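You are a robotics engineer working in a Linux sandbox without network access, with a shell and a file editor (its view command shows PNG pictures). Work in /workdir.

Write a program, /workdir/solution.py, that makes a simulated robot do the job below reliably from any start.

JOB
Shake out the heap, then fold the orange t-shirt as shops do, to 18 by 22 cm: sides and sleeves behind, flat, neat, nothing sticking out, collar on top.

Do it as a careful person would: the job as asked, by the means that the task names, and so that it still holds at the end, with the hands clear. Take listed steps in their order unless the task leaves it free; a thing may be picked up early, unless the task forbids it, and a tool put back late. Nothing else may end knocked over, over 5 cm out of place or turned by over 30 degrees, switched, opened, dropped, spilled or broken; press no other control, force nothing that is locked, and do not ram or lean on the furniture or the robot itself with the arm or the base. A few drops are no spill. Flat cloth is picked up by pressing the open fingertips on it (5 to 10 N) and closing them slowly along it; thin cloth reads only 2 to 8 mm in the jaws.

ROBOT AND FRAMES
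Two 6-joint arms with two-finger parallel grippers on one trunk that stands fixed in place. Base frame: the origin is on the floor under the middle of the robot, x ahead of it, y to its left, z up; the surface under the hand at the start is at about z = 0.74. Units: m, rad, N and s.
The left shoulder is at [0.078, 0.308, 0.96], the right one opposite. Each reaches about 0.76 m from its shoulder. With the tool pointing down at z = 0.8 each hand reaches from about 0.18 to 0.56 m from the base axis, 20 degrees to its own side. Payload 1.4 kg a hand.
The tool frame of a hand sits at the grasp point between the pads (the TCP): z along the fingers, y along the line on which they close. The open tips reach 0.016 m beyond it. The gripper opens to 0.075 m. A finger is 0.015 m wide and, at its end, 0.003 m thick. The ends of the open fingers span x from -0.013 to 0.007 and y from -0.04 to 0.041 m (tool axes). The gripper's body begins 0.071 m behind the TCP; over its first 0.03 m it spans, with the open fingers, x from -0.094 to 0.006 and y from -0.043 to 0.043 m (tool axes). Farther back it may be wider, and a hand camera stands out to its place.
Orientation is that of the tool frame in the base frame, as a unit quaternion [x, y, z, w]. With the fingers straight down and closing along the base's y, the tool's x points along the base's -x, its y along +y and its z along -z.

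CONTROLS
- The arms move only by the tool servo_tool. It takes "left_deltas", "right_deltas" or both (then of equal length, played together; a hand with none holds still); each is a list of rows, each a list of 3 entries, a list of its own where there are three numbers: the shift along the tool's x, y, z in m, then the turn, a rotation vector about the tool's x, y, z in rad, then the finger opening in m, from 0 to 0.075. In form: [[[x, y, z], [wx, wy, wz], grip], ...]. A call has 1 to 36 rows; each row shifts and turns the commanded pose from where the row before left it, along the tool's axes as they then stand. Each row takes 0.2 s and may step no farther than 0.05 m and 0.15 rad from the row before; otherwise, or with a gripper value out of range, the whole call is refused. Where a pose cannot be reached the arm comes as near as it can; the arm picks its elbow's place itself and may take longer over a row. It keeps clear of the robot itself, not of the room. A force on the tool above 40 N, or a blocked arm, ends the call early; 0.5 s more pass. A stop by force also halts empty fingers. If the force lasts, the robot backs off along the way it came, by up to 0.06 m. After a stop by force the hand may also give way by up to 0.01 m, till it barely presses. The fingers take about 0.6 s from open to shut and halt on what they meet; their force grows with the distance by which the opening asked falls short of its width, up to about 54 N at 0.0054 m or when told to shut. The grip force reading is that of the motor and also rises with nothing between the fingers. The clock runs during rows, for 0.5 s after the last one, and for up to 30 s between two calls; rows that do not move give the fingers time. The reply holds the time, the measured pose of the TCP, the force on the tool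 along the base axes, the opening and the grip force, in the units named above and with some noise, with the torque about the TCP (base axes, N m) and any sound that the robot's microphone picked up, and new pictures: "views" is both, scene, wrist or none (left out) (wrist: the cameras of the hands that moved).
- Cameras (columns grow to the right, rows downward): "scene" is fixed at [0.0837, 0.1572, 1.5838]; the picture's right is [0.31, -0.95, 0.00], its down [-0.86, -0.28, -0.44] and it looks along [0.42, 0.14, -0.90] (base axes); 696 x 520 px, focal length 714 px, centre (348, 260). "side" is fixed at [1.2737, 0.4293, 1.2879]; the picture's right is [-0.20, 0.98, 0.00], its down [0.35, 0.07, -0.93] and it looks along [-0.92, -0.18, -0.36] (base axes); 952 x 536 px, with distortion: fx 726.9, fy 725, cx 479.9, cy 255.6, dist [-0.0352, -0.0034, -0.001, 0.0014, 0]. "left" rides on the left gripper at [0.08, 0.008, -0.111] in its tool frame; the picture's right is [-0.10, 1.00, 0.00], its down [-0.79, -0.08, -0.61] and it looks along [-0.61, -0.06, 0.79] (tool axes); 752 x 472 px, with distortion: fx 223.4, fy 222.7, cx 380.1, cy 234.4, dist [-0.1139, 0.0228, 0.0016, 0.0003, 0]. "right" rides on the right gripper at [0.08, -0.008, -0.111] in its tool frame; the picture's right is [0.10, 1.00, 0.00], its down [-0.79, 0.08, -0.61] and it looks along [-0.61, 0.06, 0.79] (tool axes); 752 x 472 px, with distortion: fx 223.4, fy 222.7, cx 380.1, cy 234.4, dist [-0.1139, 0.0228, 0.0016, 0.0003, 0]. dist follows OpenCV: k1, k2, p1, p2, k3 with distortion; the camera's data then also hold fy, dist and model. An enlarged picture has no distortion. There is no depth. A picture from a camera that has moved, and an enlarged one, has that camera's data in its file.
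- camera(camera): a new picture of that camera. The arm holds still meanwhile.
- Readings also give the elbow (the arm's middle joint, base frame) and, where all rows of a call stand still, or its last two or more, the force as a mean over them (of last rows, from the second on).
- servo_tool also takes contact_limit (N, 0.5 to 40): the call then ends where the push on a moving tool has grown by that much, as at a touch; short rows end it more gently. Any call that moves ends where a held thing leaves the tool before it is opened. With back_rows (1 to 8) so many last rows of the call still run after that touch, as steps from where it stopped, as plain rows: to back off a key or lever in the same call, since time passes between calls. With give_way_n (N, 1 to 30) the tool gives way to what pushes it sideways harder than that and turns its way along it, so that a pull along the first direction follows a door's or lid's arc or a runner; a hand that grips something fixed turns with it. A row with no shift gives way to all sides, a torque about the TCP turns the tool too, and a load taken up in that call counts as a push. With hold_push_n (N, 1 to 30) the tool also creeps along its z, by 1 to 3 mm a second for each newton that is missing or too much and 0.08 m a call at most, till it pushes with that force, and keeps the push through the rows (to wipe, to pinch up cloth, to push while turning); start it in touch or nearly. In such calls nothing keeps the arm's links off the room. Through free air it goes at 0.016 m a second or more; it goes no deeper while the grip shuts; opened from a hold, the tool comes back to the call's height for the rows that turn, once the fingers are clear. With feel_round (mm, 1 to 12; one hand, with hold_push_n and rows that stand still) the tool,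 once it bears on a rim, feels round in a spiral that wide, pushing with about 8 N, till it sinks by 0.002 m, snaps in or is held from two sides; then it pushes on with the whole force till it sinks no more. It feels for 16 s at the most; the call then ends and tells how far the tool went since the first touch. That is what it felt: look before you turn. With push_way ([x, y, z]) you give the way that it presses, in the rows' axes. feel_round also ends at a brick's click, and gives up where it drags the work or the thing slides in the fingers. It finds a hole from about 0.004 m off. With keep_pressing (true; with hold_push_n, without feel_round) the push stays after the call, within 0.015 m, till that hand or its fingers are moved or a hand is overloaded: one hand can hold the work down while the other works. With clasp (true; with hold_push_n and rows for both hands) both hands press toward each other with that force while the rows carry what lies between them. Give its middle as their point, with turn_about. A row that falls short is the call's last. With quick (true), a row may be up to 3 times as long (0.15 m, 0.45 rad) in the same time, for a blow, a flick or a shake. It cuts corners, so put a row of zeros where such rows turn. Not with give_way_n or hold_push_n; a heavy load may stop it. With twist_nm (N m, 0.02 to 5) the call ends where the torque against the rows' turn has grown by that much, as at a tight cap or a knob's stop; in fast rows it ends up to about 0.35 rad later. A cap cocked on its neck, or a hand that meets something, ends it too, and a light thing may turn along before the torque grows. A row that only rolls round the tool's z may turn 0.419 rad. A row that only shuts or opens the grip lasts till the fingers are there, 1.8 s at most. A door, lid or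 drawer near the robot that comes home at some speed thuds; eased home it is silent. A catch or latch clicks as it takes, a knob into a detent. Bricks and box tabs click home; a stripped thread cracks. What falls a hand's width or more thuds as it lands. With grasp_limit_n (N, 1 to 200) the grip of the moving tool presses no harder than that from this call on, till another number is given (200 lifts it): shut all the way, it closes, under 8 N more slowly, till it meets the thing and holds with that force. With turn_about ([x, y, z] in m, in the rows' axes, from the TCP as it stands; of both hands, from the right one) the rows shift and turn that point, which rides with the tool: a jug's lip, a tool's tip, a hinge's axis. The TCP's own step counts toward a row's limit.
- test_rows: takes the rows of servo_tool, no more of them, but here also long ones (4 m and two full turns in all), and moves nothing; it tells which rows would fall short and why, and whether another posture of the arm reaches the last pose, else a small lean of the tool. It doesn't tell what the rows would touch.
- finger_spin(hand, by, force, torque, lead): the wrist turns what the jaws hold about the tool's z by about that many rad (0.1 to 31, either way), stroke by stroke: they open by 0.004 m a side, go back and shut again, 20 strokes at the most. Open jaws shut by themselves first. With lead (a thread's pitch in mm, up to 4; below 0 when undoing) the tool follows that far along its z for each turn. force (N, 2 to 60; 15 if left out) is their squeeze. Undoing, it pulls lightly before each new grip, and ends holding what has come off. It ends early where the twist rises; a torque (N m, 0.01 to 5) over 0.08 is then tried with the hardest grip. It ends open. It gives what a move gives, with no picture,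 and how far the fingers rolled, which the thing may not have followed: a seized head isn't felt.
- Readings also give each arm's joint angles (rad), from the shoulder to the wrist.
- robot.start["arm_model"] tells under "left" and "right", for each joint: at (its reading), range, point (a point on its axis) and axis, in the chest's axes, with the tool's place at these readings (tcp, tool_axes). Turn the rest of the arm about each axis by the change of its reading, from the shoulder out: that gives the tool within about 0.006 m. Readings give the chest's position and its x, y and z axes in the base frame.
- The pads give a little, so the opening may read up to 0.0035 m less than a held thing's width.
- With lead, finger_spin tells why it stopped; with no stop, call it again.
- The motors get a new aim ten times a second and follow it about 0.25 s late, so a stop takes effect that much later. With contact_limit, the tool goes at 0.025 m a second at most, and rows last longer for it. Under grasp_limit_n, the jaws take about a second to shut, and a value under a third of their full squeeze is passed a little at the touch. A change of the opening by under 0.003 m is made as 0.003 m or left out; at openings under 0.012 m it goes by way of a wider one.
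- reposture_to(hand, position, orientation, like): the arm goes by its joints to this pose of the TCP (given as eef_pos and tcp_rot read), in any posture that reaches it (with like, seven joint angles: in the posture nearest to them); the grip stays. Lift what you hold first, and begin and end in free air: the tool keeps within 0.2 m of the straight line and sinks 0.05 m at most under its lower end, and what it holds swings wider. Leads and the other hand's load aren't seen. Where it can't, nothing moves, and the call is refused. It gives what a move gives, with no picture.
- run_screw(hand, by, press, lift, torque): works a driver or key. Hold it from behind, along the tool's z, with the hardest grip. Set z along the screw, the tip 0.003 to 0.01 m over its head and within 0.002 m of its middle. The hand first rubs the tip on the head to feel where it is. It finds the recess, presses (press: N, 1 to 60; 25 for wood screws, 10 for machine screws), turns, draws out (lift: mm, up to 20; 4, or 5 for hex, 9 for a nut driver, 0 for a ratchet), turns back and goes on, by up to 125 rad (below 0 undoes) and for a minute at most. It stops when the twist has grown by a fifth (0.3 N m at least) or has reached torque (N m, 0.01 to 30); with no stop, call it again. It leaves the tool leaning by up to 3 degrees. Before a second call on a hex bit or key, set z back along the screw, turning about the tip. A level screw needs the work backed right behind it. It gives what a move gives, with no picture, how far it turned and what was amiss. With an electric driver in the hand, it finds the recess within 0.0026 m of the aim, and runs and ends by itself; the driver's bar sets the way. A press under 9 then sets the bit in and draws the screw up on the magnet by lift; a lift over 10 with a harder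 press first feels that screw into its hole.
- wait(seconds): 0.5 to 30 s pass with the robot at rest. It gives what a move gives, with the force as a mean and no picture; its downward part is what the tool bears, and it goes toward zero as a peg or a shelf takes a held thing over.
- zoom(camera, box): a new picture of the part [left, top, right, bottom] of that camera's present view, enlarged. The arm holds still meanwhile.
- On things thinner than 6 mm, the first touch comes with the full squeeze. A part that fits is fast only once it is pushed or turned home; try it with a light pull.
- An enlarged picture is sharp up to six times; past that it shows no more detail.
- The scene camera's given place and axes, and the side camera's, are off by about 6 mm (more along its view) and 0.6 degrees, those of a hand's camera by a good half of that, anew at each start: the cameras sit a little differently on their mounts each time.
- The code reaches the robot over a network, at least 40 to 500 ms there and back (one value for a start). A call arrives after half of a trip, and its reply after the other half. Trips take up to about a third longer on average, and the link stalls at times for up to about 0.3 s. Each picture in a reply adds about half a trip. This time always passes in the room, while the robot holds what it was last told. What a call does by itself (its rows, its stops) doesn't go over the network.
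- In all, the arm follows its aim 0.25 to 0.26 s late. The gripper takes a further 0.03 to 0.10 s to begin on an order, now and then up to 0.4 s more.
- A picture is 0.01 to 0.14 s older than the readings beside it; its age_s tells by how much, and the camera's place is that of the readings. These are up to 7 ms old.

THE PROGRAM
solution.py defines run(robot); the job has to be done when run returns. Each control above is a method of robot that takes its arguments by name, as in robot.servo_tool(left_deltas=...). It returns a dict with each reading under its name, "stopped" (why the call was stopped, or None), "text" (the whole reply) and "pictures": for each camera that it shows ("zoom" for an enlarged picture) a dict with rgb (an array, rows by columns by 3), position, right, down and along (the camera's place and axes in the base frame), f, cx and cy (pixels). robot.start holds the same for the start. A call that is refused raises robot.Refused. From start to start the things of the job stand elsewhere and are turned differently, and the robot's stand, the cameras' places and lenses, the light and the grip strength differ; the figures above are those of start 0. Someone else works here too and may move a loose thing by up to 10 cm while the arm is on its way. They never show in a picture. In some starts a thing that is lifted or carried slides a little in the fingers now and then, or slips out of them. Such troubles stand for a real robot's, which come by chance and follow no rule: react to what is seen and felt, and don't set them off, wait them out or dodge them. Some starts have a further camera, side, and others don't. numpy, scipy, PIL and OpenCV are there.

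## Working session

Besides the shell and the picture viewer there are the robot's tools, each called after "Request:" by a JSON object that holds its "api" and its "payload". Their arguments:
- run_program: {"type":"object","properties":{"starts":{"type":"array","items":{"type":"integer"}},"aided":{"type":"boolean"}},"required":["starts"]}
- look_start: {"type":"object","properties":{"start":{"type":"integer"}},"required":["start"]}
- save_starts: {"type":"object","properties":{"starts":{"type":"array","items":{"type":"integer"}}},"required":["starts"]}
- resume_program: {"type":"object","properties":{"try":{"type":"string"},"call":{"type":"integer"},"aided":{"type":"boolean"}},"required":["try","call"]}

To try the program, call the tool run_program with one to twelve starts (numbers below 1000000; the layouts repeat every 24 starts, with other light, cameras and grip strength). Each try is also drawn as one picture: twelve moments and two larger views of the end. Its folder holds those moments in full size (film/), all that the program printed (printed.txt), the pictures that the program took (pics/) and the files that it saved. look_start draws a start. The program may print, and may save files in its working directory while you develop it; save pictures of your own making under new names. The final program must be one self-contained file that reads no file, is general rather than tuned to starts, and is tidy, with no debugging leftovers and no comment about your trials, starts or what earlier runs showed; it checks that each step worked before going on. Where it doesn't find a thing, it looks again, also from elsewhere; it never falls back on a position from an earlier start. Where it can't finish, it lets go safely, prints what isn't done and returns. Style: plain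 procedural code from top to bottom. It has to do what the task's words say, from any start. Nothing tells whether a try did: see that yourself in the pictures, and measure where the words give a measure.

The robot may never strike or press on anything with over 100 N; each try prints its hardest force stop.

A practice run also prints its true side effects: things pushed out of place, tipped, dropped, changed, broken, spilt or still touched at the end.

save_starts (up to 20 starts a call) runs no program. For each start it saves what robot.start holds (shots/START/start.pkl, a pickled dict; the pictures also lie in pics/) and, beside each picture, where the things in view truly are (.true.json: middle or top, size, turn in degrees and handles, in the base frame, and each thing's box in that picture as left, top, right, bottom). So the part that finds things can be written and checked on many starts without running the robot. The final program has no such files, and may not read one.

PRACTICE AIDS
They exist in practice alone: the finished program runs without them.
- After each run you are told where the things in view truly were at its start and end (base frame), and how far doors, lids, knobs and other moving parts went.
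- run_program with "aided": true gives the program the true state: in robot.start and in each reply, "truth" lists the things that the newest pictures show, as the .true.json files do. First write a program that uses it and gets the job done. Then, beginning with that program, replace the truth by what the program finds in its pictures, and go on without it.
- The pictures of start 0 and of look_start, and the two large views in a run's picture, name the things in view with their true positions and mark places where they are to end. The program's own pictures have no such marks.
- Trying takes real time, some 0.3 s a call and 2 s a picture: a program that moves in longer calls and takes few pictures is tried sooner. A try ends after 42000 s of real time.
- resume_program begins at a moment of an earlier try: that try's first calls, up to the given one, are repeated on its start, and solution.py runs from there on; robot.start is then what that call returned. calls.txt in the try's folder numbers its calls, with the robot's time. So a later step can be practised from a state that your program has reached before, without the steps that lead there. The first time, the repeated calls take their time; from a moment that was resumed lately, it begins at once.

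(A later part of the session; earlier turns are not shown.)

```bash
cd /workdir/dev; cat hands.py
```

```text
# ---------------------------------------------------------------- handling cloth

HULL = np.array([[x, y, z] for x in (-0.094, -0.045, 0.006) for y in (-0.055, 0, 0.055) for z in (-0.075, -0.12)] +
                [[0.1, y, z] for y in (-0.025, 0.025) for z in (-0.1, -0.13)] + [[0, -0.04, -0.2], [0, 0.04, -0.2]])
BEAM = np.array([0.172, 0.47, 0.89])
BRISK = {"quick": True, "step": 0.08}
SQUEEZE = {"grasp_limit_n": 45}


def wrapped(angle):
    return (angle + np.pi) % (2 * np.pi) - np.pi


def cells(points):
    """The grid's indices of these points."""
    indices = np.clip(np.round((points[..., :2] - GRID_ORIGIN) / CELL), 0, np.array(GRID_SHAPE) - 1).astype(int)
    return indices[..., 0], indices[..., 1]


def headed(hand, position, heading, opening=None, tilt=0.0):
    """An aim with the fingers down and as near to this heading as the wrist turns."""
    radial = angle_of(np.asarray(position[:2]) - ARM_BASE[hand])
    return to(position, facing(radial + np.clip(wrapped(heading - radial), -1.85, 1.85), tilt), opening)


def tilt_of(orientation):
    return np.arcsin(-orientation[2, 0])


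def ways_to_stand(hand, spot, closing, heading, tilt):
    """The best orientations in which the fingertips reach a spot on the table, clear of the robot's beam and of
    other things, closing as nearly as they can along a direction, near to a heading and a tilt; with their costs."""
    changes, sides, tilts = np.meshgrid(np.arange(-1.5, 1.51, 0.125), (-1, 1), np.arange(-0.52, 0.62, 0.08))
    headings = angle_of(closing) + sides * np.pi / 2 + changes
    costs = (3 * abs(changes) + abs(tilts - tilt) + 0.4 * abs(wrapped(headings - heading))).ravel()
    orientations = Rotation.from_euler("ZY", np.c_[headings.ravel(), np.pi - tilts.ravel()]).as_matrix()
    positions = at(spot, TABLE) - FINGERTIP * orientations[:, :, 2]
    hulls = positions[:, None] + HULL @ orientations.transpose(0, 2, 1)
    touching = (table["room"][cells(hulls)] < 0.03) & (hulls[..., 0] > 0.4) & (hulls[..., 2] < TABLE + 0.1)
    clear = ~np.any(touching | np.all(hulls < BEAM, 2), 1)
    ways = []
    for k in sorted(np.flatnonzero(clear), key=costs.__getitem__):
        wrist = wrist_angles(hand, positions[k], orientations[k])
        if abs(wrist[2]) < 1.9 and all(reach_margin(hand, positions[k] + UP * dz, *wrist) > 0 for dz in (-0.02, 0.03)):
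            ways.append((costs[k], orientations[k], hulls[k]))
            if len(ways) == 60:
                break
    return ways


def stances_for(wishes):
    """An orientation for each hand's wish (spot, closing, heading, tilt), such that the hands keep apart."""
    ways = [ways_to_stand(hand, *wishes[hand]) if hand in wishes else
            [(0, aim[hand][1], aim[hand][0] + HULL @ aim[hand][1].T)] for hand in HANDS]
    for left, right in sorted(product(*ways), key=lambda both: both[0][0] + both[1][0]):
        leaning_apart = min(tilt_of(left[1]), tilt_of(right[1])) > 0.5
        if cdist(left[2], right[2]).min() > (0.015 if leaning_apart else 0.05):
            return {hand: way[1] for hand, way in zip(HANDS, (left, right)) if hand in wishes}
    raise Setback("the hands can't reach the cloth")


def tips_at(hand, spot, height, orientation, opening=None):
    """The aim that truly brings the fingertips this high over a spot."""
    position = at(spot, TABLE + height) - FINGERTIP * orientation[:, 2] - shift[hand]
    return to(position, turn(-wrist_axes(hand, position, orientation) @ droop[hand]) @ orientation, opening)


def above(hand, height):
    return to(aim[hand][0] + UP * height)


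def hover(robot, spots, stances, opening):
    """Brings the hands just over their spots and gives what each one's camera sees from there."""
    shift.update({hand: np.zeros(3) for hand in spots})
    ways = [{hand: tips_at(hand, spots[hand], height, stances[hand], opening) for hand in spots}
            for height in (0.135, 0.085, 0.06, 0.055)]
    views = {view["camera"]: view for view in views_of(move(robot, *ways, views="wrist", **BRISK))}
    for hand in spots:
        shift[hand] = views[hand]["error"][3:] + (measured(hand)[0] - aim[hand][0]) * [0.5, 0.5, 0]
    return views


def press_and_close(robot, spots, stances):
    """Presses the open fingertips on their spots and closes them; an arm is softer the farther it reaches."""
    depths = {hand: 0.007 + 0.045 * np.sum((spots[hand] - ARM_BASE[hand]) ** 2) for hand in spots}
    ways = [{hand: tips_at(hand, spots[hand], height - share * depths[hand], stances[hand]) for hand in spots}
            for height, share in ((0.033, 0), (0.018, 0), (0.008, 0), (0.005, 0.5), (0.001, 1), (0, 1))]
    shut = {hand: to(opening=0.0) for hand in spots}
    try:
        move(robot, *ways, shut, lag=0.05, **SQUEEZE)
    except Setback:  # stopped by the force of the table: the fingers are down already
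        move(robot, shut, **SQUEEZE)


def farthest(mask, way, near=None, within=0.0):
    """The point of a mask that lies farthest in a direction, of those near a point if one is given."""
    points = GRID[mask]
    if near is not None:
        points = points[np.linalg.norm(points - near, axis=1) < within]
    if len(points) < 30:
        raise Setback("no cloth is where it was expected")
    return points[np.argpartition(points @ way, -5)[-5:]].mean(0)


def tip_of(mask, way):
    """The outline's farthest corner in a direction, and the way that it points."""
    points, tip = GRID[mask], None
    for _ in range(2):
        tip = farthest(mask, way, tip, 0.05)
        outward = unit(tip - points[np.linalg.norm(points - tip, axis=1) < 0.045].mean(0))
        way = unit(way + outward)
    return tip, unit(way + outward)


def corner_near(mask, point, outward):
    return farthest(mask, outward, point, 0.045)


def end_near(mask, point, outward):
    return farthest(mask, outward, point, 0.16)


def edge_near(mask, point, outward):
    """Where the line through a point leaves the outline."""
    ahead, aside = ((GRID[mask] - point) @ np.array([outward, outward[::-1] * (-1, 1)]).T).T
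    ahead = ahead[(abs(aside) < 0.005) & (abs(ahead) < 0.045)]
    if len(ahead) < 10:
        raise Setback("no cloth is where it was expected")
    return point + outward * np.sort(ahead)[-3]


def grip(point, outward, heading, find=corner_near, inward=None, aside=0.0, tilt=0.0):
    """Where to pinch: beside a point of the outline that is looked for again from near, closing along inward."""
    return {"point": point, "outward": outward, "heading": heading, "find": find, "aside": aside, "tilt": tilt,
            "inward": -outward if inward is None else inward}


def holds_cloth(hand):
    return aim[hand][2] == 0 and reading[hand + "_width"] > 0.0006


def check_hold(hands):
    for hand in hands:
        if not holds_cloth(hand):
            raise Setback("the %s hand holds no cloth" % hand)


def plan_pinch(grips, inset):
    """The spots this far inside the cloth's edge, and the hands' stances over them."""
    spots = {hand: g["point"] + g["aside"] + g["inward"] * inset for hand, g in grips.items()}
    return spots, stances_for({hand: (spots[hand], g["inward"], g["heading"], g["tilt"]) for hand, g in grips.items()})


def pinch(robot, grips, bite=0.028, overhang=0.009):
    """Pinches up all layers of the cloth's edge, the outer finger overhanging it; gives the points under the inner
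    fingers, with the hands' orientations."""
    held = {}
    for _ in range(4):
        gap, moved = bite + overhang, 0
        views = hover(robot, *plan_pinch(grips, bite - gap / 2), gap)
        for hand, g in grips.items():
            found = g["find"](shirt_mask([views[hand]]), g["point"], g["outward"])
            note('  pinch', hand, g['point'], 'moved', (found - g['point']) * 1000, 'agreed', views[hand]['agreed'], 'shift', shift[hand] * 1000)
            g["point"], moved = found, max(moved, np.linalg.norm(found - g["point"]))
        snap(list(views.values()), None, [g['point'] for g in grips.values()], '.pinch')
        if moved > 0.035:
            continue
        spots, stances = plan_pinch(grips, bite - gap / 2)
        for hand, g in grips.items():
            closing = stances[hand][:2, 1]
            held[hand] = spots[hand] + np.sign(closing @ g["inward"]) * closing * gap / 2, stances[hand]
        press_and_close(robot, spots, stances)
        for h in grips: note('  closed', h, 'bite', bite, overhang, 'head', round(np.degrees(wrapped(angle_of(stances[h][:2, 1]) - np.pi / 2))), 'tilt', round(np.arccos(-stances[h][2, 2]), 2), 'off', round(np.degrees(np.arccos(min(1, abs(stances[h][:2, 1] @ grips[h]['inward']))))), 'lag', (measured(h)[0] - aim[h][0]) * 1000, reading[h + '_ft_force'][2], 'w', reading[h + '_width'], reading[h + '_finger_force'])  #dev
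        grips = {hand: g for hand, g in grips.items() if not holds_cloth(hand)}
        if not grips:
            return held
        move(robot, {hand: above(hand, 0.06) for hand in grips})
        bite, overhang = bite + 0.008, overhang - 0.003
    raise Setback("the fingers catch no cloth")


def shake(robot, hands):
    """Flaps the hanging cloth to and fro."""
    rest = {hand: aim[hand][0] for hand in hands}
    note('  shake', DEV['stage'], told())
    for kind in P['shake']:  #dev
        swings = {'f': (1, -1, 1, -1, 1, -1, 0), 's': (1, 1, -1, -1, 1, 1, -1, -1, 0)}[kind]
        move(robot, *({hand: to(rest[hand] + (0.07 * swing, 0, 0)) for hand in hands} for swing in swings), step=0.145, quick=True)
        note('  shook', kind, told())
    move(robot, *[{hand: to() for hand in hands}] * 2)
    note('  settled', told())
    check_hold(hands)


def drawn_back(hand, height):
    """The hand's aim, drawn back along its fingers till it is at least this high."""
    position, orientation, _ = aim[hand]
    return to(position - orientation[:, 2] * max(height - position[2], 0) / max(-orientation[2, 2], 0.7))


def let_go(robot, hands):
    move(robot, {hand: to(opening=0.04) for hand in hands},
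         {hand: drawn_back(hand, aim[hand][0][2] + 0.06) for hand in hands}, lag=0.06)


def brush_off(robot, ways):
    """Lets go close over the table, and strokes the pinched edges flat in these directions."""
    move(robot, {hand: to(opening=0.016) for hand in ways},
         {hand: to(aim[hand][0] + at(0.02 * way, 0.004), None, 0.04) for hand, way in ways.items()},
         {hand: to(aim[hand][0] + at(0.03 * way, 0.05)) for hand, way in ways.items()}, lag=0.06)


def span():
    return np.linalg.norm(measured("left")[0] - measured("right")[0])


def stretch(robot):
    """Draws the hands apart till the cloth between them is just taut, and gives their distance."""
    while True:
        check_hold(HANDS)
        apart = aim["left"][0] - aim["right"][0]
        note('  stretch', np.linalg.norm(apart), span())
        if np.linalg.norm(apart) - span() > 0.0105 or span() > 0.53:
            return span()
        step = 0.016 * unit(apart)
        move(robot, {"left": to(aim["left"][0] + step), "right": to(aim["right"][0] - step)})


def carry_over(robot, held, targets, landing=0.012, arch=0.3):
    """Carries pinched edges over in an arc, and brushes them flat in letting go."""
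    arrivals = stances_for({hand: (targets[hand], axes[:2, 1], angle_of(axes[:2, 1]) - np.pi / 2, tilt_of(axes))
                            for hand, (_, axes) in held.items()})
    ways = []
    for angle in np.linspace(0.7, np.pi, 6):
        ways.append({})
        for hand, (start, orientation) in held.items():
            spot = start + (targets[hand] - start) * (1 - np.cos(angle)) / 2
            rise = (0.012 + arch * np.linalg.norm(targets[hand] - start)) * np.sin(angle)
            ways[-1][hand] = tips_at(hand, spot, landing * (0.5 + angle / 2 / np.pi) + rise,
                                     orientation if angle < 1.5 else arrivals[hand])
    snap(views_of(move(robot, *ways, step=0.035, views="both")), None, list(targets.values()), '.over')  #dev= move(robot, *ways, step=0.035)
    note('  over', [(h, measured(h)[0], (measured(h)[0] - aim[h][0]) * 1000, reading[h + '_width']) for h in held])
    check_hold(held)
    brush_off(robot, {hand: unit(targets[hand] - held[hand][0]) for hand in held})
```

```bash
cd /workdir/dev; cat job.py | head -330
```

```text
# ---------------------------------------------------------------- finding the shirt
# A frame is the middle of the hem and the shirt's axes: u across it, away from the robot, and v toward the collar.

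HEM_CORNER, NECK_POINT, SLEEVE_TIP = np.array([0.157, 0]), np.array([0.053, 0.443]), np.array([0.245, 0.335])
FAR_SIDE = np.array([(0, 0), HEM_CORNER, (0.157, 0.262), (0.195, 0.255), SLEEVE_TIP, NECK_POINT, (0.01, 0.428)])
HEM_OUT, SHOULDER_OUT = np.array([0.71, -0.71]), np.array([0.49, 0.87])
NEAR = np.array([-1, 1])

OVERVIEW = {"left": headed("left", (0.3, 0.44, 1.15), 0.25, 0.0),
            "right": headed("right", (0.33, -0.08, 1.08), 2.0, 0.0)}
END_VIEW = {"left": headed("left", (0.32, 0.56, 1.04), -0.9, 0.0),
            "right": headed("right", (0.33, -0.03, 0.98), 1.57, 0.0)}
SIDE_VIEW = {"left": headed("left", (0.33, 0.45, 1.0), -1.0, 0.0),
             "right": headed("right", (0.3, -0.12, 0.98), 0.7, 0.0)}
MIDDLE_VIEW = {"left": headed("left", (0.33, 0.26, 0.98), -1.57, 0.0),
               "right": headed("right", (0.33, -0.15, 0.98), 1.57, 0.0)}
PARKED = {"left": headed("left", (0.28, 0.53, 1.0), -1.2), "right": headed("right", (0.28, -0.27, 1.0), 1.5)}


def frame_at(origin, angle):
    return np.array(origin, float), np.array([direction(angle - np.pi / 2), direction(angle)])


def placed(frame, points):
    return frame[0] + np.asarray(points) @ frame[1]


def local(frame, points):
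    return (points - frame[0]) @ frame[1].T


def survey(robot):
    """Charts the table from several places, and gives the shirt's outline."""
    take_readings(robot.start)
    for hand in HANDS:
        aim[hand], droop[hand], shift[hand] = measured(hand) + (0.075,), np.zeros(3), np.zeros(3)
    views = [new_view(hand, robot.start["pictures"][hand]) for hand in HANDS]
    for poses, cameras in ((SIDE_VIEW, "wrist"), (OVERVIEW, "both")):
        views += [new_view(*shot) for shot in move(robot, poses, views=cameras).items()]
    chart_table(views)
    mask = shirt_mask(views)
    chart_room(views, mask)
    snap(views, mask); note('survey', [int(v['agreed']) for v in views], cast); pickle.dump(table, open('table.pkl', 'wb'))
    return mask


def look(robot, *stands):
    """Brings hands to one stand after another from which they see well; gives the shirt's outline and the views."""
    ways, views = [{hand: drawn_back(hand, 0.88) for hand in stands[0]}], []
    if span() < 0.24:  # the hands stand side by side, and have to pass each other before they turn
        ways.append({"left": to(ways[0]["left"][0] + (0.01, 0.15, 0.02))})
    for poses in stands:
        views += views_of(move(robot, *ways, poses, poses, views="both" if poses is stands[-1] else "wrist", **BRISK))
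        ways = []
    mask = shirt_mask(views)
    if stands[-1] is OVERVIEW:
        chart_room(views, mask)
    snap(views, mask, truth(), '.look'); note(DEV['stage'], 'look', [int(v.get('agreed', 0)) for v in views], 'area', mask.sum() * CELL ** 2, told())
    return mask, views


def is_shirt(mask):
    return mask.sum() * CELL ** 2 > 0.015


def find_shirt(robot):
    """The shirt's outline and the views of it, looked for from one place after another."""
    for stands in ((END_VIEW, OVERVIEW), (MIDDLE_VIEW,), (SIDE_VIEW,)):
        mask, views = look(robot, *stands)
        if is_shirt(mask):
            return mask, views
    raise Setback("the shirt is not to be seen on the table")


def ends_of(mask):
    """The outline's two corners that lie farthest apart, the left one first, each with the way that it points."""
    hull = GRID[tuple(cv2.convexHull(np.argwhere(mask))[:, 0].T)]
    left, right = sorted(hull[list(divmod(cdist(hull, hull).argmax(), len(hull)))], key=lambda end: -end[1])
    return tip_of(mask, unit(left - right)), tip_of(mask, unit(right - left))


def fit_far_side(mask):
    """The frame in which the far side of a flat shirt best fits the outline, and how far off it is on average."""
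    rim = np.concatenate([np.linspace(a, b, int(np.linalg.norm(b - a) / 0.015), endpoint=False)
                          for a, b in zip(FAR_SIDE, FAR_SIDE[1:])])
    off = CELL * (distance_transform_edt(mask) + distance_transform_edt(~mask) - 0.5)
    shifts = 0.004 * (np.indices((41, 41)).reshape(2, -1).T - 20)
    fits = []
    for angle in np.arange(1.1, 2.1, 0.03):
        axes = frame_at((0, 0), angle)[1]
        origins = GRID[mask].mean(0) - np.array([0.03, 0.22]) @ axes + shifts
        misfits = np.minimum(off[cells(origins[:, None] + rim @ axes)], 0.03).mean(1)
        fits.append((frame_at(origins[misfits.argmin()], angle), misfits.min()))
    return min(fits, key=lambda fit: fit[1])


def corner_of(mask, frame, expected, outward, within=0.07):
    return farthest(mask, outward @ frame[1], placed(frame, expected), within)


def edge_at(mask, frame, side, level):
    """The u of the outline's near (side -1) or far (side 1) edge at this v."""
    points = local(frame, GRID[mask])
    across = points[abs(points[:, 1] - level) < 0.015, 0]
    if len(across) < 30:
        raise Setback("the shirt doesn't lie as it should")
    return side * np.percentile(side * across, 99)


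def end_at(mask, frame, side, across):
    """The v of the outline's hem (side -1) or top (side 1) at this u."""
    return edge_at(mask, (frame[0], frame[1][::-1]), side, across)


def shows_print(views, mask):
    """Whether the yellow or the blue of the print on the shirt's chest is to be seen."""
    inside = shaped(shaped(mask, cv2.MORPH_CLOSE, 0.04), cv2.MORPH_ERODE, 0.016)
    counts = []
    for view in views:
        tints, light = tints_of(cv2.GaussianBlur(from_above(view, 0.01), (0, 0), 0.7))
        magenta, warmth = cv2.split(tints - view["table_tint"])
        lit = inside & (light > 3.6)
        yellow = shaped(lit & (warmth > 0.45) & (magenta < 0.15), cv2.MORPH_OPEN, 0.002)
        blue = shaped(lit & (warmth < 0.0) & (magenta > 0.4), cv2.MORPH_OPEN, 0.002)
        counts.append(yellow.sum() + blue.sum())
    note('  print', counts)
    return max(counts) > 30


# ---------------------------------------------------------------- shaking out

MIDDLE = 0.13  # the y about which both hands reach equally well
CREASE = 0.08  # the u at which the cloth is creased; a fold bulges out beyond it
HALF_WIDTH = 0.09


def take_heap(robot, mask):
    """Takes the heap by its two ends. The left hand first draws the right one to where the other hand reaches it."""
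    stage('draw')
    left, right = ends_of(mask)
    if np.linalg.norm(right[0] - ARM_BASE["right"]) > 0.54:
        wish = {"left": grip(*right, -1.0, end_near)}
        start = pinch(robot, wish)["left"][0]
        left_end = left[0] + wish["left"]["point"] - right[0]
        goal = left_end + 0.37 * unit(np.array([0.37, -0.1]) - left_end)
        move(robot, {"left": above("left", 0.04), "right": PARKED["right"]},
             {"left": headed("left", at((start + goal) / 2, 0.8), -1.0)},
             {"left": headed("left", at(goal, 0.775), -1.2)}, step=0.04)
        check_hold(["left"])
        brush_off(robot, {"left": unit(goal - left_end)})
        stage('ends')
        left, right = ends_of(look(robot, OVERVIEW)[0])
    pinch(robot, {"left": grip(*left, -0.9, end_near), "right": grip(*right, 0.9, end_near)})


def take_trailing_end(robot, holder):
    """One hand shakes the shirt and trails it over the table; the other takes the trailing end."""
    stage('tail1')
    side, other = (1, "right") if holder == "left" else (-1, "left")
    move(robot, {holder: to(at(aim[holder][0], max(aim[holder][0][2], 0.92))), other: PARKED[other]},
         {holder: headed(holder, (0.33, MIDDLE, 1.34), -side)})
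    shake(robot, [holder])
    stage('tail2')
    move(robot, {holder: to((0.33, MIDDLE - 0.08 * side, 1.29))},
         {holder: headed(holder, (0.33, MIDDLE + 0.35 * side, 0.86), -side)})
    check_hold([holder])
    mask, _ = look(robot, {other: END_VIEW[other]})
    end = farthest(mask, np.array([0, -side]))
    pinch(robot, {other: grip(*tip_of(mask, unit(end - aim[holder][0][:2])), side)})


def pair(x, z, width):
    """Aims for both hands, side by side and facing each other."""
    return {"left": headed("left", (x, MIDDLE + width / 2, z), -1.3, tilt=0.3),
            "right": headed("right", (x, MIDDLE - width / 2, z), 1.3, tilt=0.3)}


def shake_spread(robot, poses):
    """Lifts the shirt between both hands, draws it taut and shakes it; gives the hands' distance."""
    lifted = {hand: above(hand, 0.1) for hand in HANDS}
    lifted["left"][0][1] = max(aim["left"][0][1], aim["right"][0][1] + 0.2)
    move(robot, lifted, poses)
    width = stretch(robot)
    shake(robot, HANDS)
    return width


def shake_and_trail(robot, drop, reach):
    """Shakes the shirt, which hangs down this far, and lays its lower part on the table while the hands go forward.
    Gives the outline of that part and the hands' distance."""
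    width = shake_spread(robot, pair(0.33, TABLE + drop + 0.11, np.clip(span(), 0.21, 0.42)))
    ways = [pair(x, TABLE + drop + height, width) for x, height in ((0.26, 0.075), (0.27, -0.005), (reach, -0.205))]
    views = views_of(move(robot, *ways, views="both"))
    check_hold(HANDS)
    snap(views, shirt_mask(views), truth(), '.look'); note(DEV['stage'], held_names(), width, told())
    return shirt_mask(views) & (GRID[..., 0] < reach - 0.06), width


def is_hem(mask, left, right):
    """Whether the outline between two corners is straight, square and as wide as the hem."""
    width = np.linalg.norm(left - right)
    frame = frame_at((left + right) / 2, angle_of(left - right) - np.pi / 2)
    inner = placed(frame, list(product(np.linspace(-1, 1, 7) * (width / 2 - 0.025), (0.02, 0.06))))
    return 0.265 < width < 0.335 and mask[cells(inner)].all() and local(frame, GRID[mask])[:, 1].min() > -0.02


def hold_by_hem(robot):
    """Changes holds till the shirt hangs by its sleeves and its hem lies flat. Then takes it by the hem: the left
    hand at the corner, the right one at the crease."""
    moved = None
    for _ in range(6):
        stage('pair')
        mask, width = shake_and_trail(robot, SLEEVE_TIP[1], 0.46)
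        left, right = (farthest(mask, np.array([-1, side])) for side in (0.6, -0.6))
        if width > 0.35 and is_hem(mask, left, right):
            along = unit(left - right)
            outward, inset = along[::-1] * (-1, 1), HEM_CORNER[0] - P['uH']
            let_go(robot, HANDS)
            pinch(robot, {"left": grip(left - 0.02 * along, outward, -1.57, edge_near, tilt=0.3),
                          "right": grip(right + inset * along, outward, 1.57, edge_near, tilt=0.3)})
            return
        lies_left = (left + right)[1] / 2 + (right - left)[0] > MIDDLE
        moved = {"left": "right", "right": "left", None: "left" if lies_left else "right"}[moved]
        side = 1 if moved == "left" else -1
        note('  ->', moved)
        let_go(robot, [moved])
        pinch(robot, {moved: grip(*tip_of(mask, unit(np.array([-1, 0.35 * side]))), -0.9 * side)})
    raise Setback("the shirt doesn't come to hang by its sleeves")


def hold_lengthwise(robot):
    """Shakes the shirt by its hem, then takes the right side of the collar with the left hand."""
    stage('hem')
    mask, width = shake_and_trail(robot, NECK_POINT[1] - 0.015, 0.5)
    if not 0.18 < width < 0.3:
        raise Setback("the shirt doesn't hang by its hem")
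    shoulder = farthest(mask, np.array([-1, -0.3])) + (0.01, -0.018)
    move(robot, {"left": to(opening=0.04)}, {"left": above("left", 0.05)},
         {"left": headed("left", (0.32, 0.24, 0.98), -1.0)}, **BRISK)
    pinch(robot, {"left": grip(shoulder, -direction(0.5), -0.6, edge_near, inward=direction(0.95), tilt=0.1)})
    move(robot, {"left": to(aim["left"][0] + (0, 0.04, 0.12))})


def lay_place(x, reached):
    """The frame, with the hem's middle this far out, in which the open shirt has room, the left hand reaches its far
    sleeve and the right hand this point of it."""
    rim = [HEM_CORNER, (0.1, 0), (0.157, 0.06), (0.2, 0.13), (0.26, 0.2), SLEEVE_TIP, NECK_POINT, NEAR * NECK_POINT]

    def cost(frame):
        hem, sleeve = placed(frame, [reached, SLEEVE_TIP])
        faults = np.r_[0.035 - table["room"][cells(placed(frame, rim))],
                       3 * (np.linalg.norm(hem - ARM_BASE["right"]) - 0.58),
                       3 * (np.linalg.norm(sleeve - ARM_BASE["left"]) - 0.59)]
        return np.sum(np.maximum(faults, 0)) + 0.1 * abs(frame[0][1] - MIDDLE) + 0.1 * abs(frame[1][1, 0])

    frame = min((frame_at((x, y), angle) for y in np.arange(0.06, 0.3, 0.01) for angle in np.arange(1.48, 1.7, 0.03)),
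                key=cost)
    note('place', frame[0], np.degrees(angle_of(frame[1][1])), cost(frame))
    return frame


def lay(robot, frame, creases, width, heading):
    """Lays the hanging shirt down toward the robot, far sleeve first, and draws it smooth; the hands have it this far
    apart, each at its crease."""
    ways = []
    lines = np.linspace(SLEEVE_TIP[0] + 0.025, -creases["right"], 8)
    for line, ahead in [(line, 0.03) for line in lines] + [(lines[-1], 0)]:
        spots = {}
        for hand, edge, level in (("left", SLEEVE_TIP[0], 0.015 + width), ("right", HEM_CORNER[0], 0.015)):
            hanging = max(line + creases[hand], 0)
            spot = placed(frame, (min(hanging - creases[hand], edge) + ahead, level))
            spots[hand] = np.array([max(spot[0], 0.224), spot[1], TABLE + FINGERTIP + 0.008 + hanging])
        reach = spots["right"][:2] - ARM_BASE["right"]
        spots["right"][:2] = ARM_BASE["right"] + unit(reach) * min(np.linalg.norm(reach), 0.71)
        spots["left"] = spots["right"] + unit(spots["left"] - spots["right"]) * width
        ways.append({"left": headed("left", spots["left"], heading), "right": headed("right", spots["right"], 1.15)})
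    move(robot, ways[0], *ways, step=0.045)
    note('laid', width, [(h, measured(h)[0], reading[h + '_width']) for h in HANDS], told())
    check_hold(HANDS)
    if P['wipe']: brush_off(robot, {"left": frame[1][1], "right": -frame[1][1]})  #dev
    else: let_go(robot, HANDS)  #dev


def shake_and_lay(robot, frame, creases, width, heading, slope=0.0):
    """Shakes the shirt, held by a shoulder and the hem at least this far apart, and lays it down in a frame."""
    y = frame[0][1] + 0.005
    width = shake_spread(robot, {"left": headed("left", (0.4, y + width, 1.17 + slope), heading),
                                 "right": headed("right", (0.4, y, 1.17), 1.15)})
    note('spread', width)
    if not 0.33 < width < 0.47:
        raise Setback("the shirt doesn't hang by a shoulder and the hem")
    lay(robot, frame, creases, width + P['taut'], heading)


def spread_out(robot):
    """Shakes the shirt that both hands have by its sleeves, by its hem and by one side, and lays it open."""
    hold_by_hem(robot)
    hold_lengthwise(robot)
    stage('long')
    shake_and_lay(robot, lay_place(0.22 + P['uH'], (CREASE, 0)), {"left": 0.055, "right": P['uH']}, 0.34, -1.3, P['slope'])


# ---------------------------------------------------------------- folding

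LANE = 0.318  # the x of the line along which both hands reach the strip's sides


def turn_over(robot, mask, frame, last):
    """Lifts the shirt by the line of its far crease, shakes it and lays it down on its other face. The side beyond
    the crease comes to lie on top."""
    stage('turn')
    outward = SHOULDER_OUT @ frame[1]
    shoulder = edge_near(mask, placed(frame, (P['uL'], 0.415)), outward)
    hem = placed(frame, (P['uR'], end_at(mask, frame, -1, P['uR'])))
    held = pinch(robot, {"left": grip(shoulder, outward, -0.5, edge_near),
                         "right": grip(hem, -frame[1][1], 0.0, edge_near)})
    note('  T holds', [local(frame, held[h][0]) for h in HANDS], 'edge', edge_at(mask, frame, 1, 0.05))
    frame = lay_place(0.33, (-CREASE, 0)) if last else lay_place(0.31, (CREASE, 0))
    shake_and_lay(robot, frame, dict.fromkeys(HANDS, CREASE), span(), -0.4)


def frame_by_fold(mask, frame):
    """The frame in which the near fold and the hem lie where they should."""
    low, high = (placed(frame, (edge_at(mask, frame, -1, level), level)) for level in (0.07, 0.35))
    frame = frame_at(low, angle_of(high - low))
    return placed(frame, (HALF_WIDTH, end_at(mask, frame, -1, HALF_WIDTH))), frame[1]
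```

```bash
cd /workdir/dev; cat job.py | tail -n +331; cat devlog.py; cat exp14.py; cat exphead.py
```

```text
def lay_face_down(robot):
    """Turns the open shirt over till it lies flat on its face, its near side folded in; gives its outline and frame."""
    face_up = True
    for turns in range(6):
        stage('flat')
        mask, views = find_shirt(robot)
        frame, misfit = fit_far_side(mask)
        face_up = shows_print(views, mask) or not face_up
        note('fit', misfit, frame[0], round(np.degrees(angle_of(frame[1][1]))), 'face_up', face_up, 'true', true_face_up()); profile(mask, frame)
        if misfit > 0.0135:
            break
        askew = max(abs(edge_at(mask, frame, -1, level) + HALF_WIDTH) for level in (0.07, 0.35))
        if turns and not face_up and misfit < 0.008 and askew < 0.018 + 0.004 * turns:
            return mask, frame_by_fold(mask, frame)
        turn_over(robot, mask, frame, face_up)
    raise Setback("the shirt doesn't come to lie flat")


def fold_over(robot, frame, wish, along):
    """The left hand takes a point of the far side over the crease, and this much along it."""
    held = pinch(robot, {"left": wish})
    u, v = local(frame, held["left"][0])
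    carry_over(robot, held, {"left": placed(frame, (2 * CREASE - u, v + along))})
    return look(robot, END_VIEW, OVERVIEW)[0]


def fold_far_side(robot, mask, frame):
    """Takes the far side over, first by its sleeve and then by the hem's corner; gives the outline."""
    stage('far')
    across, along = frame[1]
    tip = corner_of(mask, frame, SLEEVE_TIP, np.array([1, 0.15]))
    mask = fold_over(robot, frame, grip(tip, unit(across + 0.15 * along), 1.0, inward=-across, aside=-0.004 * along), -0.005)
    profile(mask, frame); stage('tuck')
    edge = edge_at(mask, frame, 1, 0.03)
    if edge > HALF_WIDTH + 0.02:
        corner = placed(frame, (edge, end_at(mask, frame, -1, edge - 0.025) + 0.025))
        mask = fold_over(robot, frame, grip(corner, across, -1.57, edge_near, tilt=0.25), 0.0)
    return mask


def strip_frame(mask, frame):
    """The frame of the shirt with both sides folded in, and its length."""
    levels = local(frame, GRID[mask])[:, 1]
    low, high = (placed(frame, ((edge_at(mask, frame, -1, level) + edge_at(mask, frame, 1, level)) / 2, level))
                 for level in (levels.min() + 0.07, levels.max() - 0.08))
    frame = frame_at(low, angle_of(high - low))
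    bottom, top = end_at(mask, frame, -1, 0), max(end_at(mask, frame, 1, across) for across in (-0.05, 0.05))
    profile(mask, (placed(frame, (0, bottom)), frame[1])); note('strip', placed(frame, (0, bottom)), round(np.degrees(angle_of(frame[1][1]))), top - bottom)
    return (placed(frame, (0, bottom)), frame[1]), top - bottom


def side_grip(mask, frame, side, end, inset):
    """A grip of the strip's near (side -1) or far (side 1) edge, this far from its hem (end -1) or top (end 1).
    The hand leans away from the one on the other side."""
    level = end_at(mask, frame, end, side * 0.065) - end * inset
    point = placed(frame, (edge_at(mask, frame, side, level), level))
    return grip(point, side * frame[1][0], -1.3 * side, edge_near, tilt=0.55)


def pinch_both_sides(robot, mask, frame, end, inset):
    return pinch(robot, {"left": side_grip(mask, frame, 1, end, inset), "right": side_grip(mask, frame, -1, end, inset)})


def draw_by_hem(robot, mask, frame):
    """Draws the strip to the right; the left hand, reaching across, falls a little behind."""
    stage('drag')
    held = pinch_both_sides(robot, mask, frame, -1, 0.02)
    goal = frame_at((LANE, -0.14), 1.49)
    spots = {hand: local(frame, held[hand][0]) * (1.12, 1) for hand in HANDS}
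    arrivals = stances_for({hand: (placed(goal, spots[hand]), goal[1][0], heading, 0.55)
                            for hand, heading in zip(HANDS, (-1.3, 1.3))})
    move(robot, {hand: tips_at(hand, placed(frame, spots[hand] - (0, 0.025)), 0.014, held[hand][1]) for hand in HANDS},
         *({hand: tips_at(hand, placed(goal, spots[hand] - (0, on)), height, arrivals[hand]) for hand in HANDS}
           for on, height in ((-0.005, 0.016), (0, 0.01))), step=0.035)
    check_hold(HANDS)
    let_go(robot, HANDS)


def swing_top(robot, mask, frame, by):
    """Moves the strip's top this far away from the robot."""
    stage('nudge')
    spot, stance = pinch(robot, {"left": side_grip(mask, frame, 1, 1, 0.03)})["left"]
    move(robot, *({"left": tips_at("left", spot + (share * by, 0.008), 0.012, stance)} for share in (0, 1)), step=0.02)
    let_go(robot, ["left"])


def bring_into_reach(robot, mask, frame):
    """Moves the strip to where both hands reach its shoulders; gives its outline, frame and length."""
    for _ in range(5):
        frame, length = strip_frame(mask, frame)
        x, y = placed(frame, (0, length))
        if y > 0.32:
            draw_by_hem(robot, mask, frame)
        elif not -0.02 < x - LANE < 0.03:
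            swing_top(robot, mask, frame, LANE - x)
        else:
            return mask, frame, length
        mask, _ = look(robot, MIDDLE_VIEW)
    raise Setback("the shirt doesn't come within reach")


def fold_in_half(robot, mask, frame, length):
    """Takes both shoulders over to the hem, so that the chest and the collar come to lie on top."""
    stage('half')
    held = pinch_both_sides(robot, mask, frame, 1, P['aside'])
    targets = {hand: placed(frame, local(frame, held[hand][0]) * (1, -1) + (0.01 * side, length))
               for hand, side in (("left", 1), ("right", -1))}
    carry_over(robot, held, targets, P['landing'], P['arch'])


def fold(robot):
    """Folds the shirt that lies open."""
    mask, frame = lay_face_down(robot)
    mask = fold_far_side(robot, mask, frame)
    fold_in_half(robot, *bring_into_reach(robot, mask, frame))
    stage('end')
    mask, views = look(robot, MIDDLE_VIEW)
    size = np.array(cv2.minAreaRect(np.argwhere(mask).astype(np.float32))[1]) * CELL; note('END', size, mask.sum() * CELL ** 2 / size.prod(), shows_print(views, mask), told())


# ---------------------------------------------------------------- the whole job

def withdraw(robot, hands):
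    """Lets go, and takes one hand after the other up and out of the way, as far as each will go."""
    for hand in hands:
        try:
            let_go(robot, [hand])
            move(robot, {hand: drawn_back(hand, 0.92)}, {hand: PARKED[hand]})
        except Setback:
            note('WITHDRAW failed', hand)
            continue


def take_up_anew(robot, attempt):
    """Gets the shirt into both hands again after a setback, unless it lies open; tells whether it is in the hands."""
    carrying = [hand for hand in HANDS if holds_cloth(hand) and aim[hand][0][2] > 0.85]
    withdraw(robot, [hand for hand in HANDS if hand not in carrying])
    if not carrying:
        mask, _ = find_shirt(robot)
        if attempt % 2 and fit_far_side(mask)[1] < 0.008:
            return False
        pinch(robot, {"left": grip(*tip_of(mask, direction(np.pi / 2 + (0, 0, 0.7, -0.6)[attempt % 4])), -0.3)})
        carrying = ["left"]
    if len(carrying) == 1:
        take_trailing_end(robot, carrying[0])
    return True


def run(robot):
    robot = Logged(robot); n = startno()  #dev
    P.update(shake=('f', 's', 'sf')[n % 3], uH=(0.09, 0.105)[n % 2], slope=(0, 0.12)[n // 2 % 2], taut=(-0.004, 0.004)[(n + n // 2) % 2], wipe=(n // 2 + n // 4) % 2, uL=(0.095, 0.105)[n // 3 % 2], uR=(0.087, 0.095)[n // 6 % 2], aside=(0.015, 0.026)[n // 6 % 2], landing=(0.03, 0.05)[n // 3 % 2], arch=(0.25, 0.4)[n % 2]); note(P)  #dev
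    stage('survey')
    mask = survey(robot)
    for attempt in range(8):
        try:
            if attempt == 0 and is_shirt(mask):
                take_heap(robot, mask)
                spread_out(robot)
            elif take_up_anew(robot, attempt):
                spread_out(robot)
            fold(robot)
            return
        except Cap: return  #dev
        except Setback as setback:
            note('SETBACK', setback)
            stage('setback')
            if time.time() - DEV['t0'] > 2800: return  #dev
    withdraw(robot, HANDS)


# ---- development only
import os, pickle, time
np.set_printoptions(precision=3, suppress=True, linewidth=200)
DEV = {'n': 0, 'stage': '', 't0': time.time()}
def note(*a):
    a = [round(float(x), 4) if isinstance(x, (float, np.floating)) else x for x in a]
    with open('log.txt', 'a') as f: print(f"[{DEV['n']} t{reading.get('t',0)}]", *a, file=f)
def stage(name):
    DEV['stage'] = name
    if 'mock' in DEV: DEV['mock'].stage(name)
def startno():
    return int(os.getcwd().split('start')[-1].split('_')[0])
def tryno():
    return int(os.getcwd().split('/')[-1].split('_')[0])
class Cap(Exception): pass
class Logged:
    def __init__(s, robot):
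        s.robot = robot; s.start = robot.start; s.Refused = robot.Refused
        pickle.dump(robot.start, open('start.pkl', 'wb'))
    def __getattr__(s, name):
        def call(**kw):
            t = time.time(); r = getattr(s.robot, name)(**kw); DEV['n'] += 1
            lean = dict(r, pictures={c: {k: v for k, v in p.items() if k != 'rgb'} for c, p in r.get('pictures', {}).items()})
            if 'truth' in r:
                lean['truth'] = [x for x in r['truth'] if 'shirt' in x['name']]
                if lean['truth']: DEV['truth'] = lean['truth'][0]
            with open('calls.pkl', 'ab') as f: pickle.dump((DEV['n'], name, kw, lean, time.time() - t), f)
            if time.time() - DEV['t0'] > DEV.get('cap', 7000): note('CAP'); DEV['cap'] = 1e9; raise Cap
            if r.get('stopped'): note('STOPPED', r['stopped'])
            if 'out of reach' in r.get('text', ''): note('SHORT', r['text'][r['text'].index('out of reach') - 11:][:220].split('\n')[0])
            return r
        return call
def snap(views, mask=None, marks=(), tag=''):
    lean = [dict(v, rgb=cv2.imencode('.jpg', v['rgb'], [1, 95])[1]) for v in views]
    with open('views.pkl', 'ab') as f:
        pickle.dump(dict(n=DEV['n'], tag=DEV['stage'] + tag, views=lean, mask=None if mask is None else np.packbits(mask), marks=np.array(marks), truth=DEV.get('truth'),
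                         aim=dict(aim), hands={h: measured(h) for h in aim}, state=(dict(droop), dict(cast), dict(shift))), f)
def truth():
    t = DEV.get('truth'); return np.array(t['own_corners'] + [t['neck']]) if t else np.zeros((5, 3))
def told():
    t = DEV.get('truth'); return f"open {t['lies_open']} top {t['top_z']} {truth().ravel()}" if t else ''
def held_names():
    d = np.array([np.linalg.norm(truth() - measured(h)[0], axis=1) for h in HANDS]); return [(int(x.argmin()), round(float(x.min()), 3)) for x in d]
def profile(mask, frame):
    points = local(frame, GRID[mask]); ends = np.percentile(points[:, 1], [0.2, 99.8])
    rows = [np.percentile(points[abs(points[:, 1] - v) < 0.008, 0], [0.5, 99.5]) for v in np.linspace(ends[0] + 0.02, ends[1] - 0.05, 7)]
    note('  profile', ends, np.array(rows).T.ravel())
P = {}
def true_face_up():
    c = truth(); return float(np.sign(np.cross(c[1] - c[0], c[4] - c[0])[2]))

def arc(frame, length, held, arch, landing, short):
    ways = []
    for angle in np.linspace(0.55, np.pi, 8):
        ways.append({})
        for hand, side in zip(HANDS, (1, -1)):
            u, v = local(frame, held[hand][0]); radius = v - length / 2
            spot = placed(frame, (u + side * 0.018, length / 2 + radius * np.cos(angle) + short * angle / np.pi))
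            ways[-1][hand] = tips_at(hand, spot, arch * radius * np.sin(angle) + landing * angle / np.pi, held[hand][1])
    return ways


def end_look(robot, y):
    stage('end')
    mask, views = look(robot, {"left": headed("left", (0.36, y + 0.2, 1.0), -1.3, 0.0), "right": headed("right", (0.33, y - 0.1, 0.98), 1.57, 0.0)})
    size = np.array(cv2.minAreaRect(np.argwhere(mask).astype(np.float32))[1]) * CELL; note('END', size, mask.sum() * CELL ** 2 / size.prod(), shows_print(views, mask), told(), DEV['truth'].get('corners'))
    peek(robot, '6', where=(0.33, y - 0.02, 0.78))
    r = robot.zoom(camera='right', box=[250, 40, 510, 260]); snap([dict(r['pictures']['zoom'], camera='right')], None, truth(), '.peek7')


def half_side(robot, mask, frame, length, arch=0.6, landing=0.035, short=0.05, inset=0.018):
    stage('half')
    held = pinch_both_sides(robot, mask, frame, 1, inset); note('held', [local(frame, held[h][0]) for h in HANDS], length)
    move(robot, *arc(frame, length, held, arch, landing, short), step=0.035); note(DEV['truth'].get('corners'), [(measured(h)[0], measured(h)[0] - aim[h][0]) for h in HANDS])
    let_go(robot, HANDS)


def top(robot, tag, camera='right', box=(250, 40, 510, 260)):
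    r = robot.zoom(camera=camera, box=list(box)); snap([dict(r['pictures']['zoom'], camera=camera)], None, truth(), '.peek' + tag)


def stroke(robot, frame, path, tilt, opening=0.07, peeks='', first=False):
    stance = facing(angle_of(frame[1][1]), tilt)
    where = at(placed(frame, (0, 0.06)), 0.785)
    way = lambda u, v, z: {'right': tips_at('right', placed(frame, (u, v)), z, stance, opening)}
    u, v, z = path[0]
    if not first: move(robot, way(u, v, 0.07), way(u, v, 0.05))
    for k, point in enumerate(path):
        move(robot, way(*point), step=0.022)
        note('lag', measured('right')[0] - aim['right'][0], measured('right')[0], reading['right_ft_force'], reading['left_ft_force'], measured('left')[0], told(), DEV['truth'].get('corners'))
        if k < len(peeks) and peeks[k] != ' ': peek(robot, peeks[k], where=where)
    move(robot, {'right': above('right', 0.06)})


def run(robot):
    global LANE
    LANE = 0.325
    robot = Logged(robot); n = startno()
    mask, frame = resume(robot, f'017_start{n}', '023_start96' if n == 96 else None)
    mask, frame, length = bring_into_reach(robot, mask, frame)
    short = 0.06
    half_side(robot, mask, frame, length, short=short)
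    stage('rake'); y = frame[0][1] + 0.1
    pin, start, tilt = length / 2 - 0.069 + short / 2, short + 0.076, 0.45
    stances = {'left': turn(at(frame[1][0], 0) * -0.7) @ facing(angle_of(frame[1][0])), 'right': facing(angle_of(frame[1][1]), tilt)}
    note(stances['left'][:, 2], wrist_angles('left', np.array([0.33, 0.04, 0.76]), stances['left']))
    both = lambda *vz: {h: tips_at(h, placed(frame, (0, v)), z, stances[h], o) for h, (v, z), o in zip(HANDS, vz, (0.0, 0.07))}
    shift.update({h: np.zeros(3) for h in HANDS})
    ways = [{'left': to(aim['left'][0] + (0.01, 0.16, 0.03))}, both((pin + 0.1, 0.09), (start - 0.0, 0.09)), both((pin + 0.02, 0.065), (start + 0.006, 0.06)), both((pin + 0.015, 0.06), (start + 0.004, 0.055))]
    note(tested(robot, *ways, both((pin, 0.0), (start, 0.055)), both((pin, 0.0), (start, 0.015)))[:400])
    views = {v['camera']: v for v in views_of(move(robot, *ways, views='wrist'))}
    snap(list(views.values()), None, truth(), '.peek0')
    for h in HANDS:
        lag = measured(h)[0] - aim[h][0]; note('lag', h, lag, views[h]['error'][3:], views[h]['agreed']); shift[h] = views[h]['error'][3:] + lag * (0.8, 0.5, 0.5)
    move(robot, both((pin, 0.03), (start, 0.055)), both((pin, 0.0), (start, 0.04)), both((pin, -0.004), (start, 0.025)), step=0.03)
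    stroke(robot, frame, [(0, start, 0.015), (0, short + 0.02, 0.016), (0, -0.045, 0.018)], tilt, peeks='123', first=True)
    for side in (1, -1):
        stroke(robot, frame, [(0.03 * side, 0.07, 0.018), (0.045 * side, -0.05, 0.014)], 0.5, 0.05, peeks=' 4')
    move(robot, {'left': above('left', 0.06)})
    end_look(robot, y)


def resume(robot, src, later=None):
    take_readings(robot.start); DEV['start'] = pickle.load(open(f'/workdir/runs/{src}/start.pkl', 'rb'))
    table.update(pickle.load(open(f'/workdir/runs/{src}/table.pkl', 'rb')))
    recs = []
    with open(f'/workdir/runs/{later or src}/views.pkl', 'rb') as h:
        while True:
            try: recs.append(pickle.load(h))
            except EOFError: break
    rec = min((r for r in recs if r['tag'].endswith('.look')), key=lambda r: np.linalg.norm(r['hands']['left'][0] - measured('left')[0]) + np.linalg.norm(np.array(r['truth']['own_corners']) - [x for x in robot.start['truth'] if 'shirt' in x['name']][0]['own_corners']))
    note('resumed', rec['n'], rec['tag'])
    aim.update(rec['aim']); droop.update(rec['state'][0]); cast.update(rec['state'][1]); shift.update(rec['state'][2])
    mask = np.unpackbits(rec['mask'])[:400 * 660].reshape(400, 660) > 0
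    return mask, frame_at(GRID[mask].mean(0) - (0, 0.21), np.pi / 2)



def peek(robot, tag, cameras=('side',), where=None):
    views = []
    for c in cameras:
        pic = DEV['start']['pictures'][c]; v = dict(pic, position=np.array(pic['position']), axes=np.array([pic[k] for k in ("right", "down", "along")]).T)
        mid = (measured('left')[0] + measured('right')[0]) / 2 if where is None else np.array(where)
        px = project(v, mid + np.array(list(product((-0.12, 0.12), (-0.07, 0.1), (-0.06, 0.04))))); H, W = pic['rgb'].shape[:2]
        box = [int(x) for x in np.r_[np.clip(px.min(0), 0, (W - 60, H - 60)), np.clip(px.max(0), 60, (W, H))]]
        r = robot.zoom(camera=c, box=box) if box else robot.camera(camera=c)
        views.append(dict(r['pictures']['zoom' if box else c], camera=c))
    snap(views, None, truth(), '.peek' + tag); note('  peek', tag, measured('left')[0], measured('right')[0], reading['left_width'], reading['right_width'], told())


def tested(robot, *ways):
    poses = {h: [aim[h]] for h in HANDS}
    for way in ways:
        for h in HANDS:
            goal = [old if new is None else new for old, new in zip(poses[h][-1], way.get(h, to()))]
            poses[h] += path_to(h, poses[h][-1], goal, [1.0])
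    return robot.test_rows(**{h + '_deltas': rows_through(poses[h]) for h in HANDS})['text']
```

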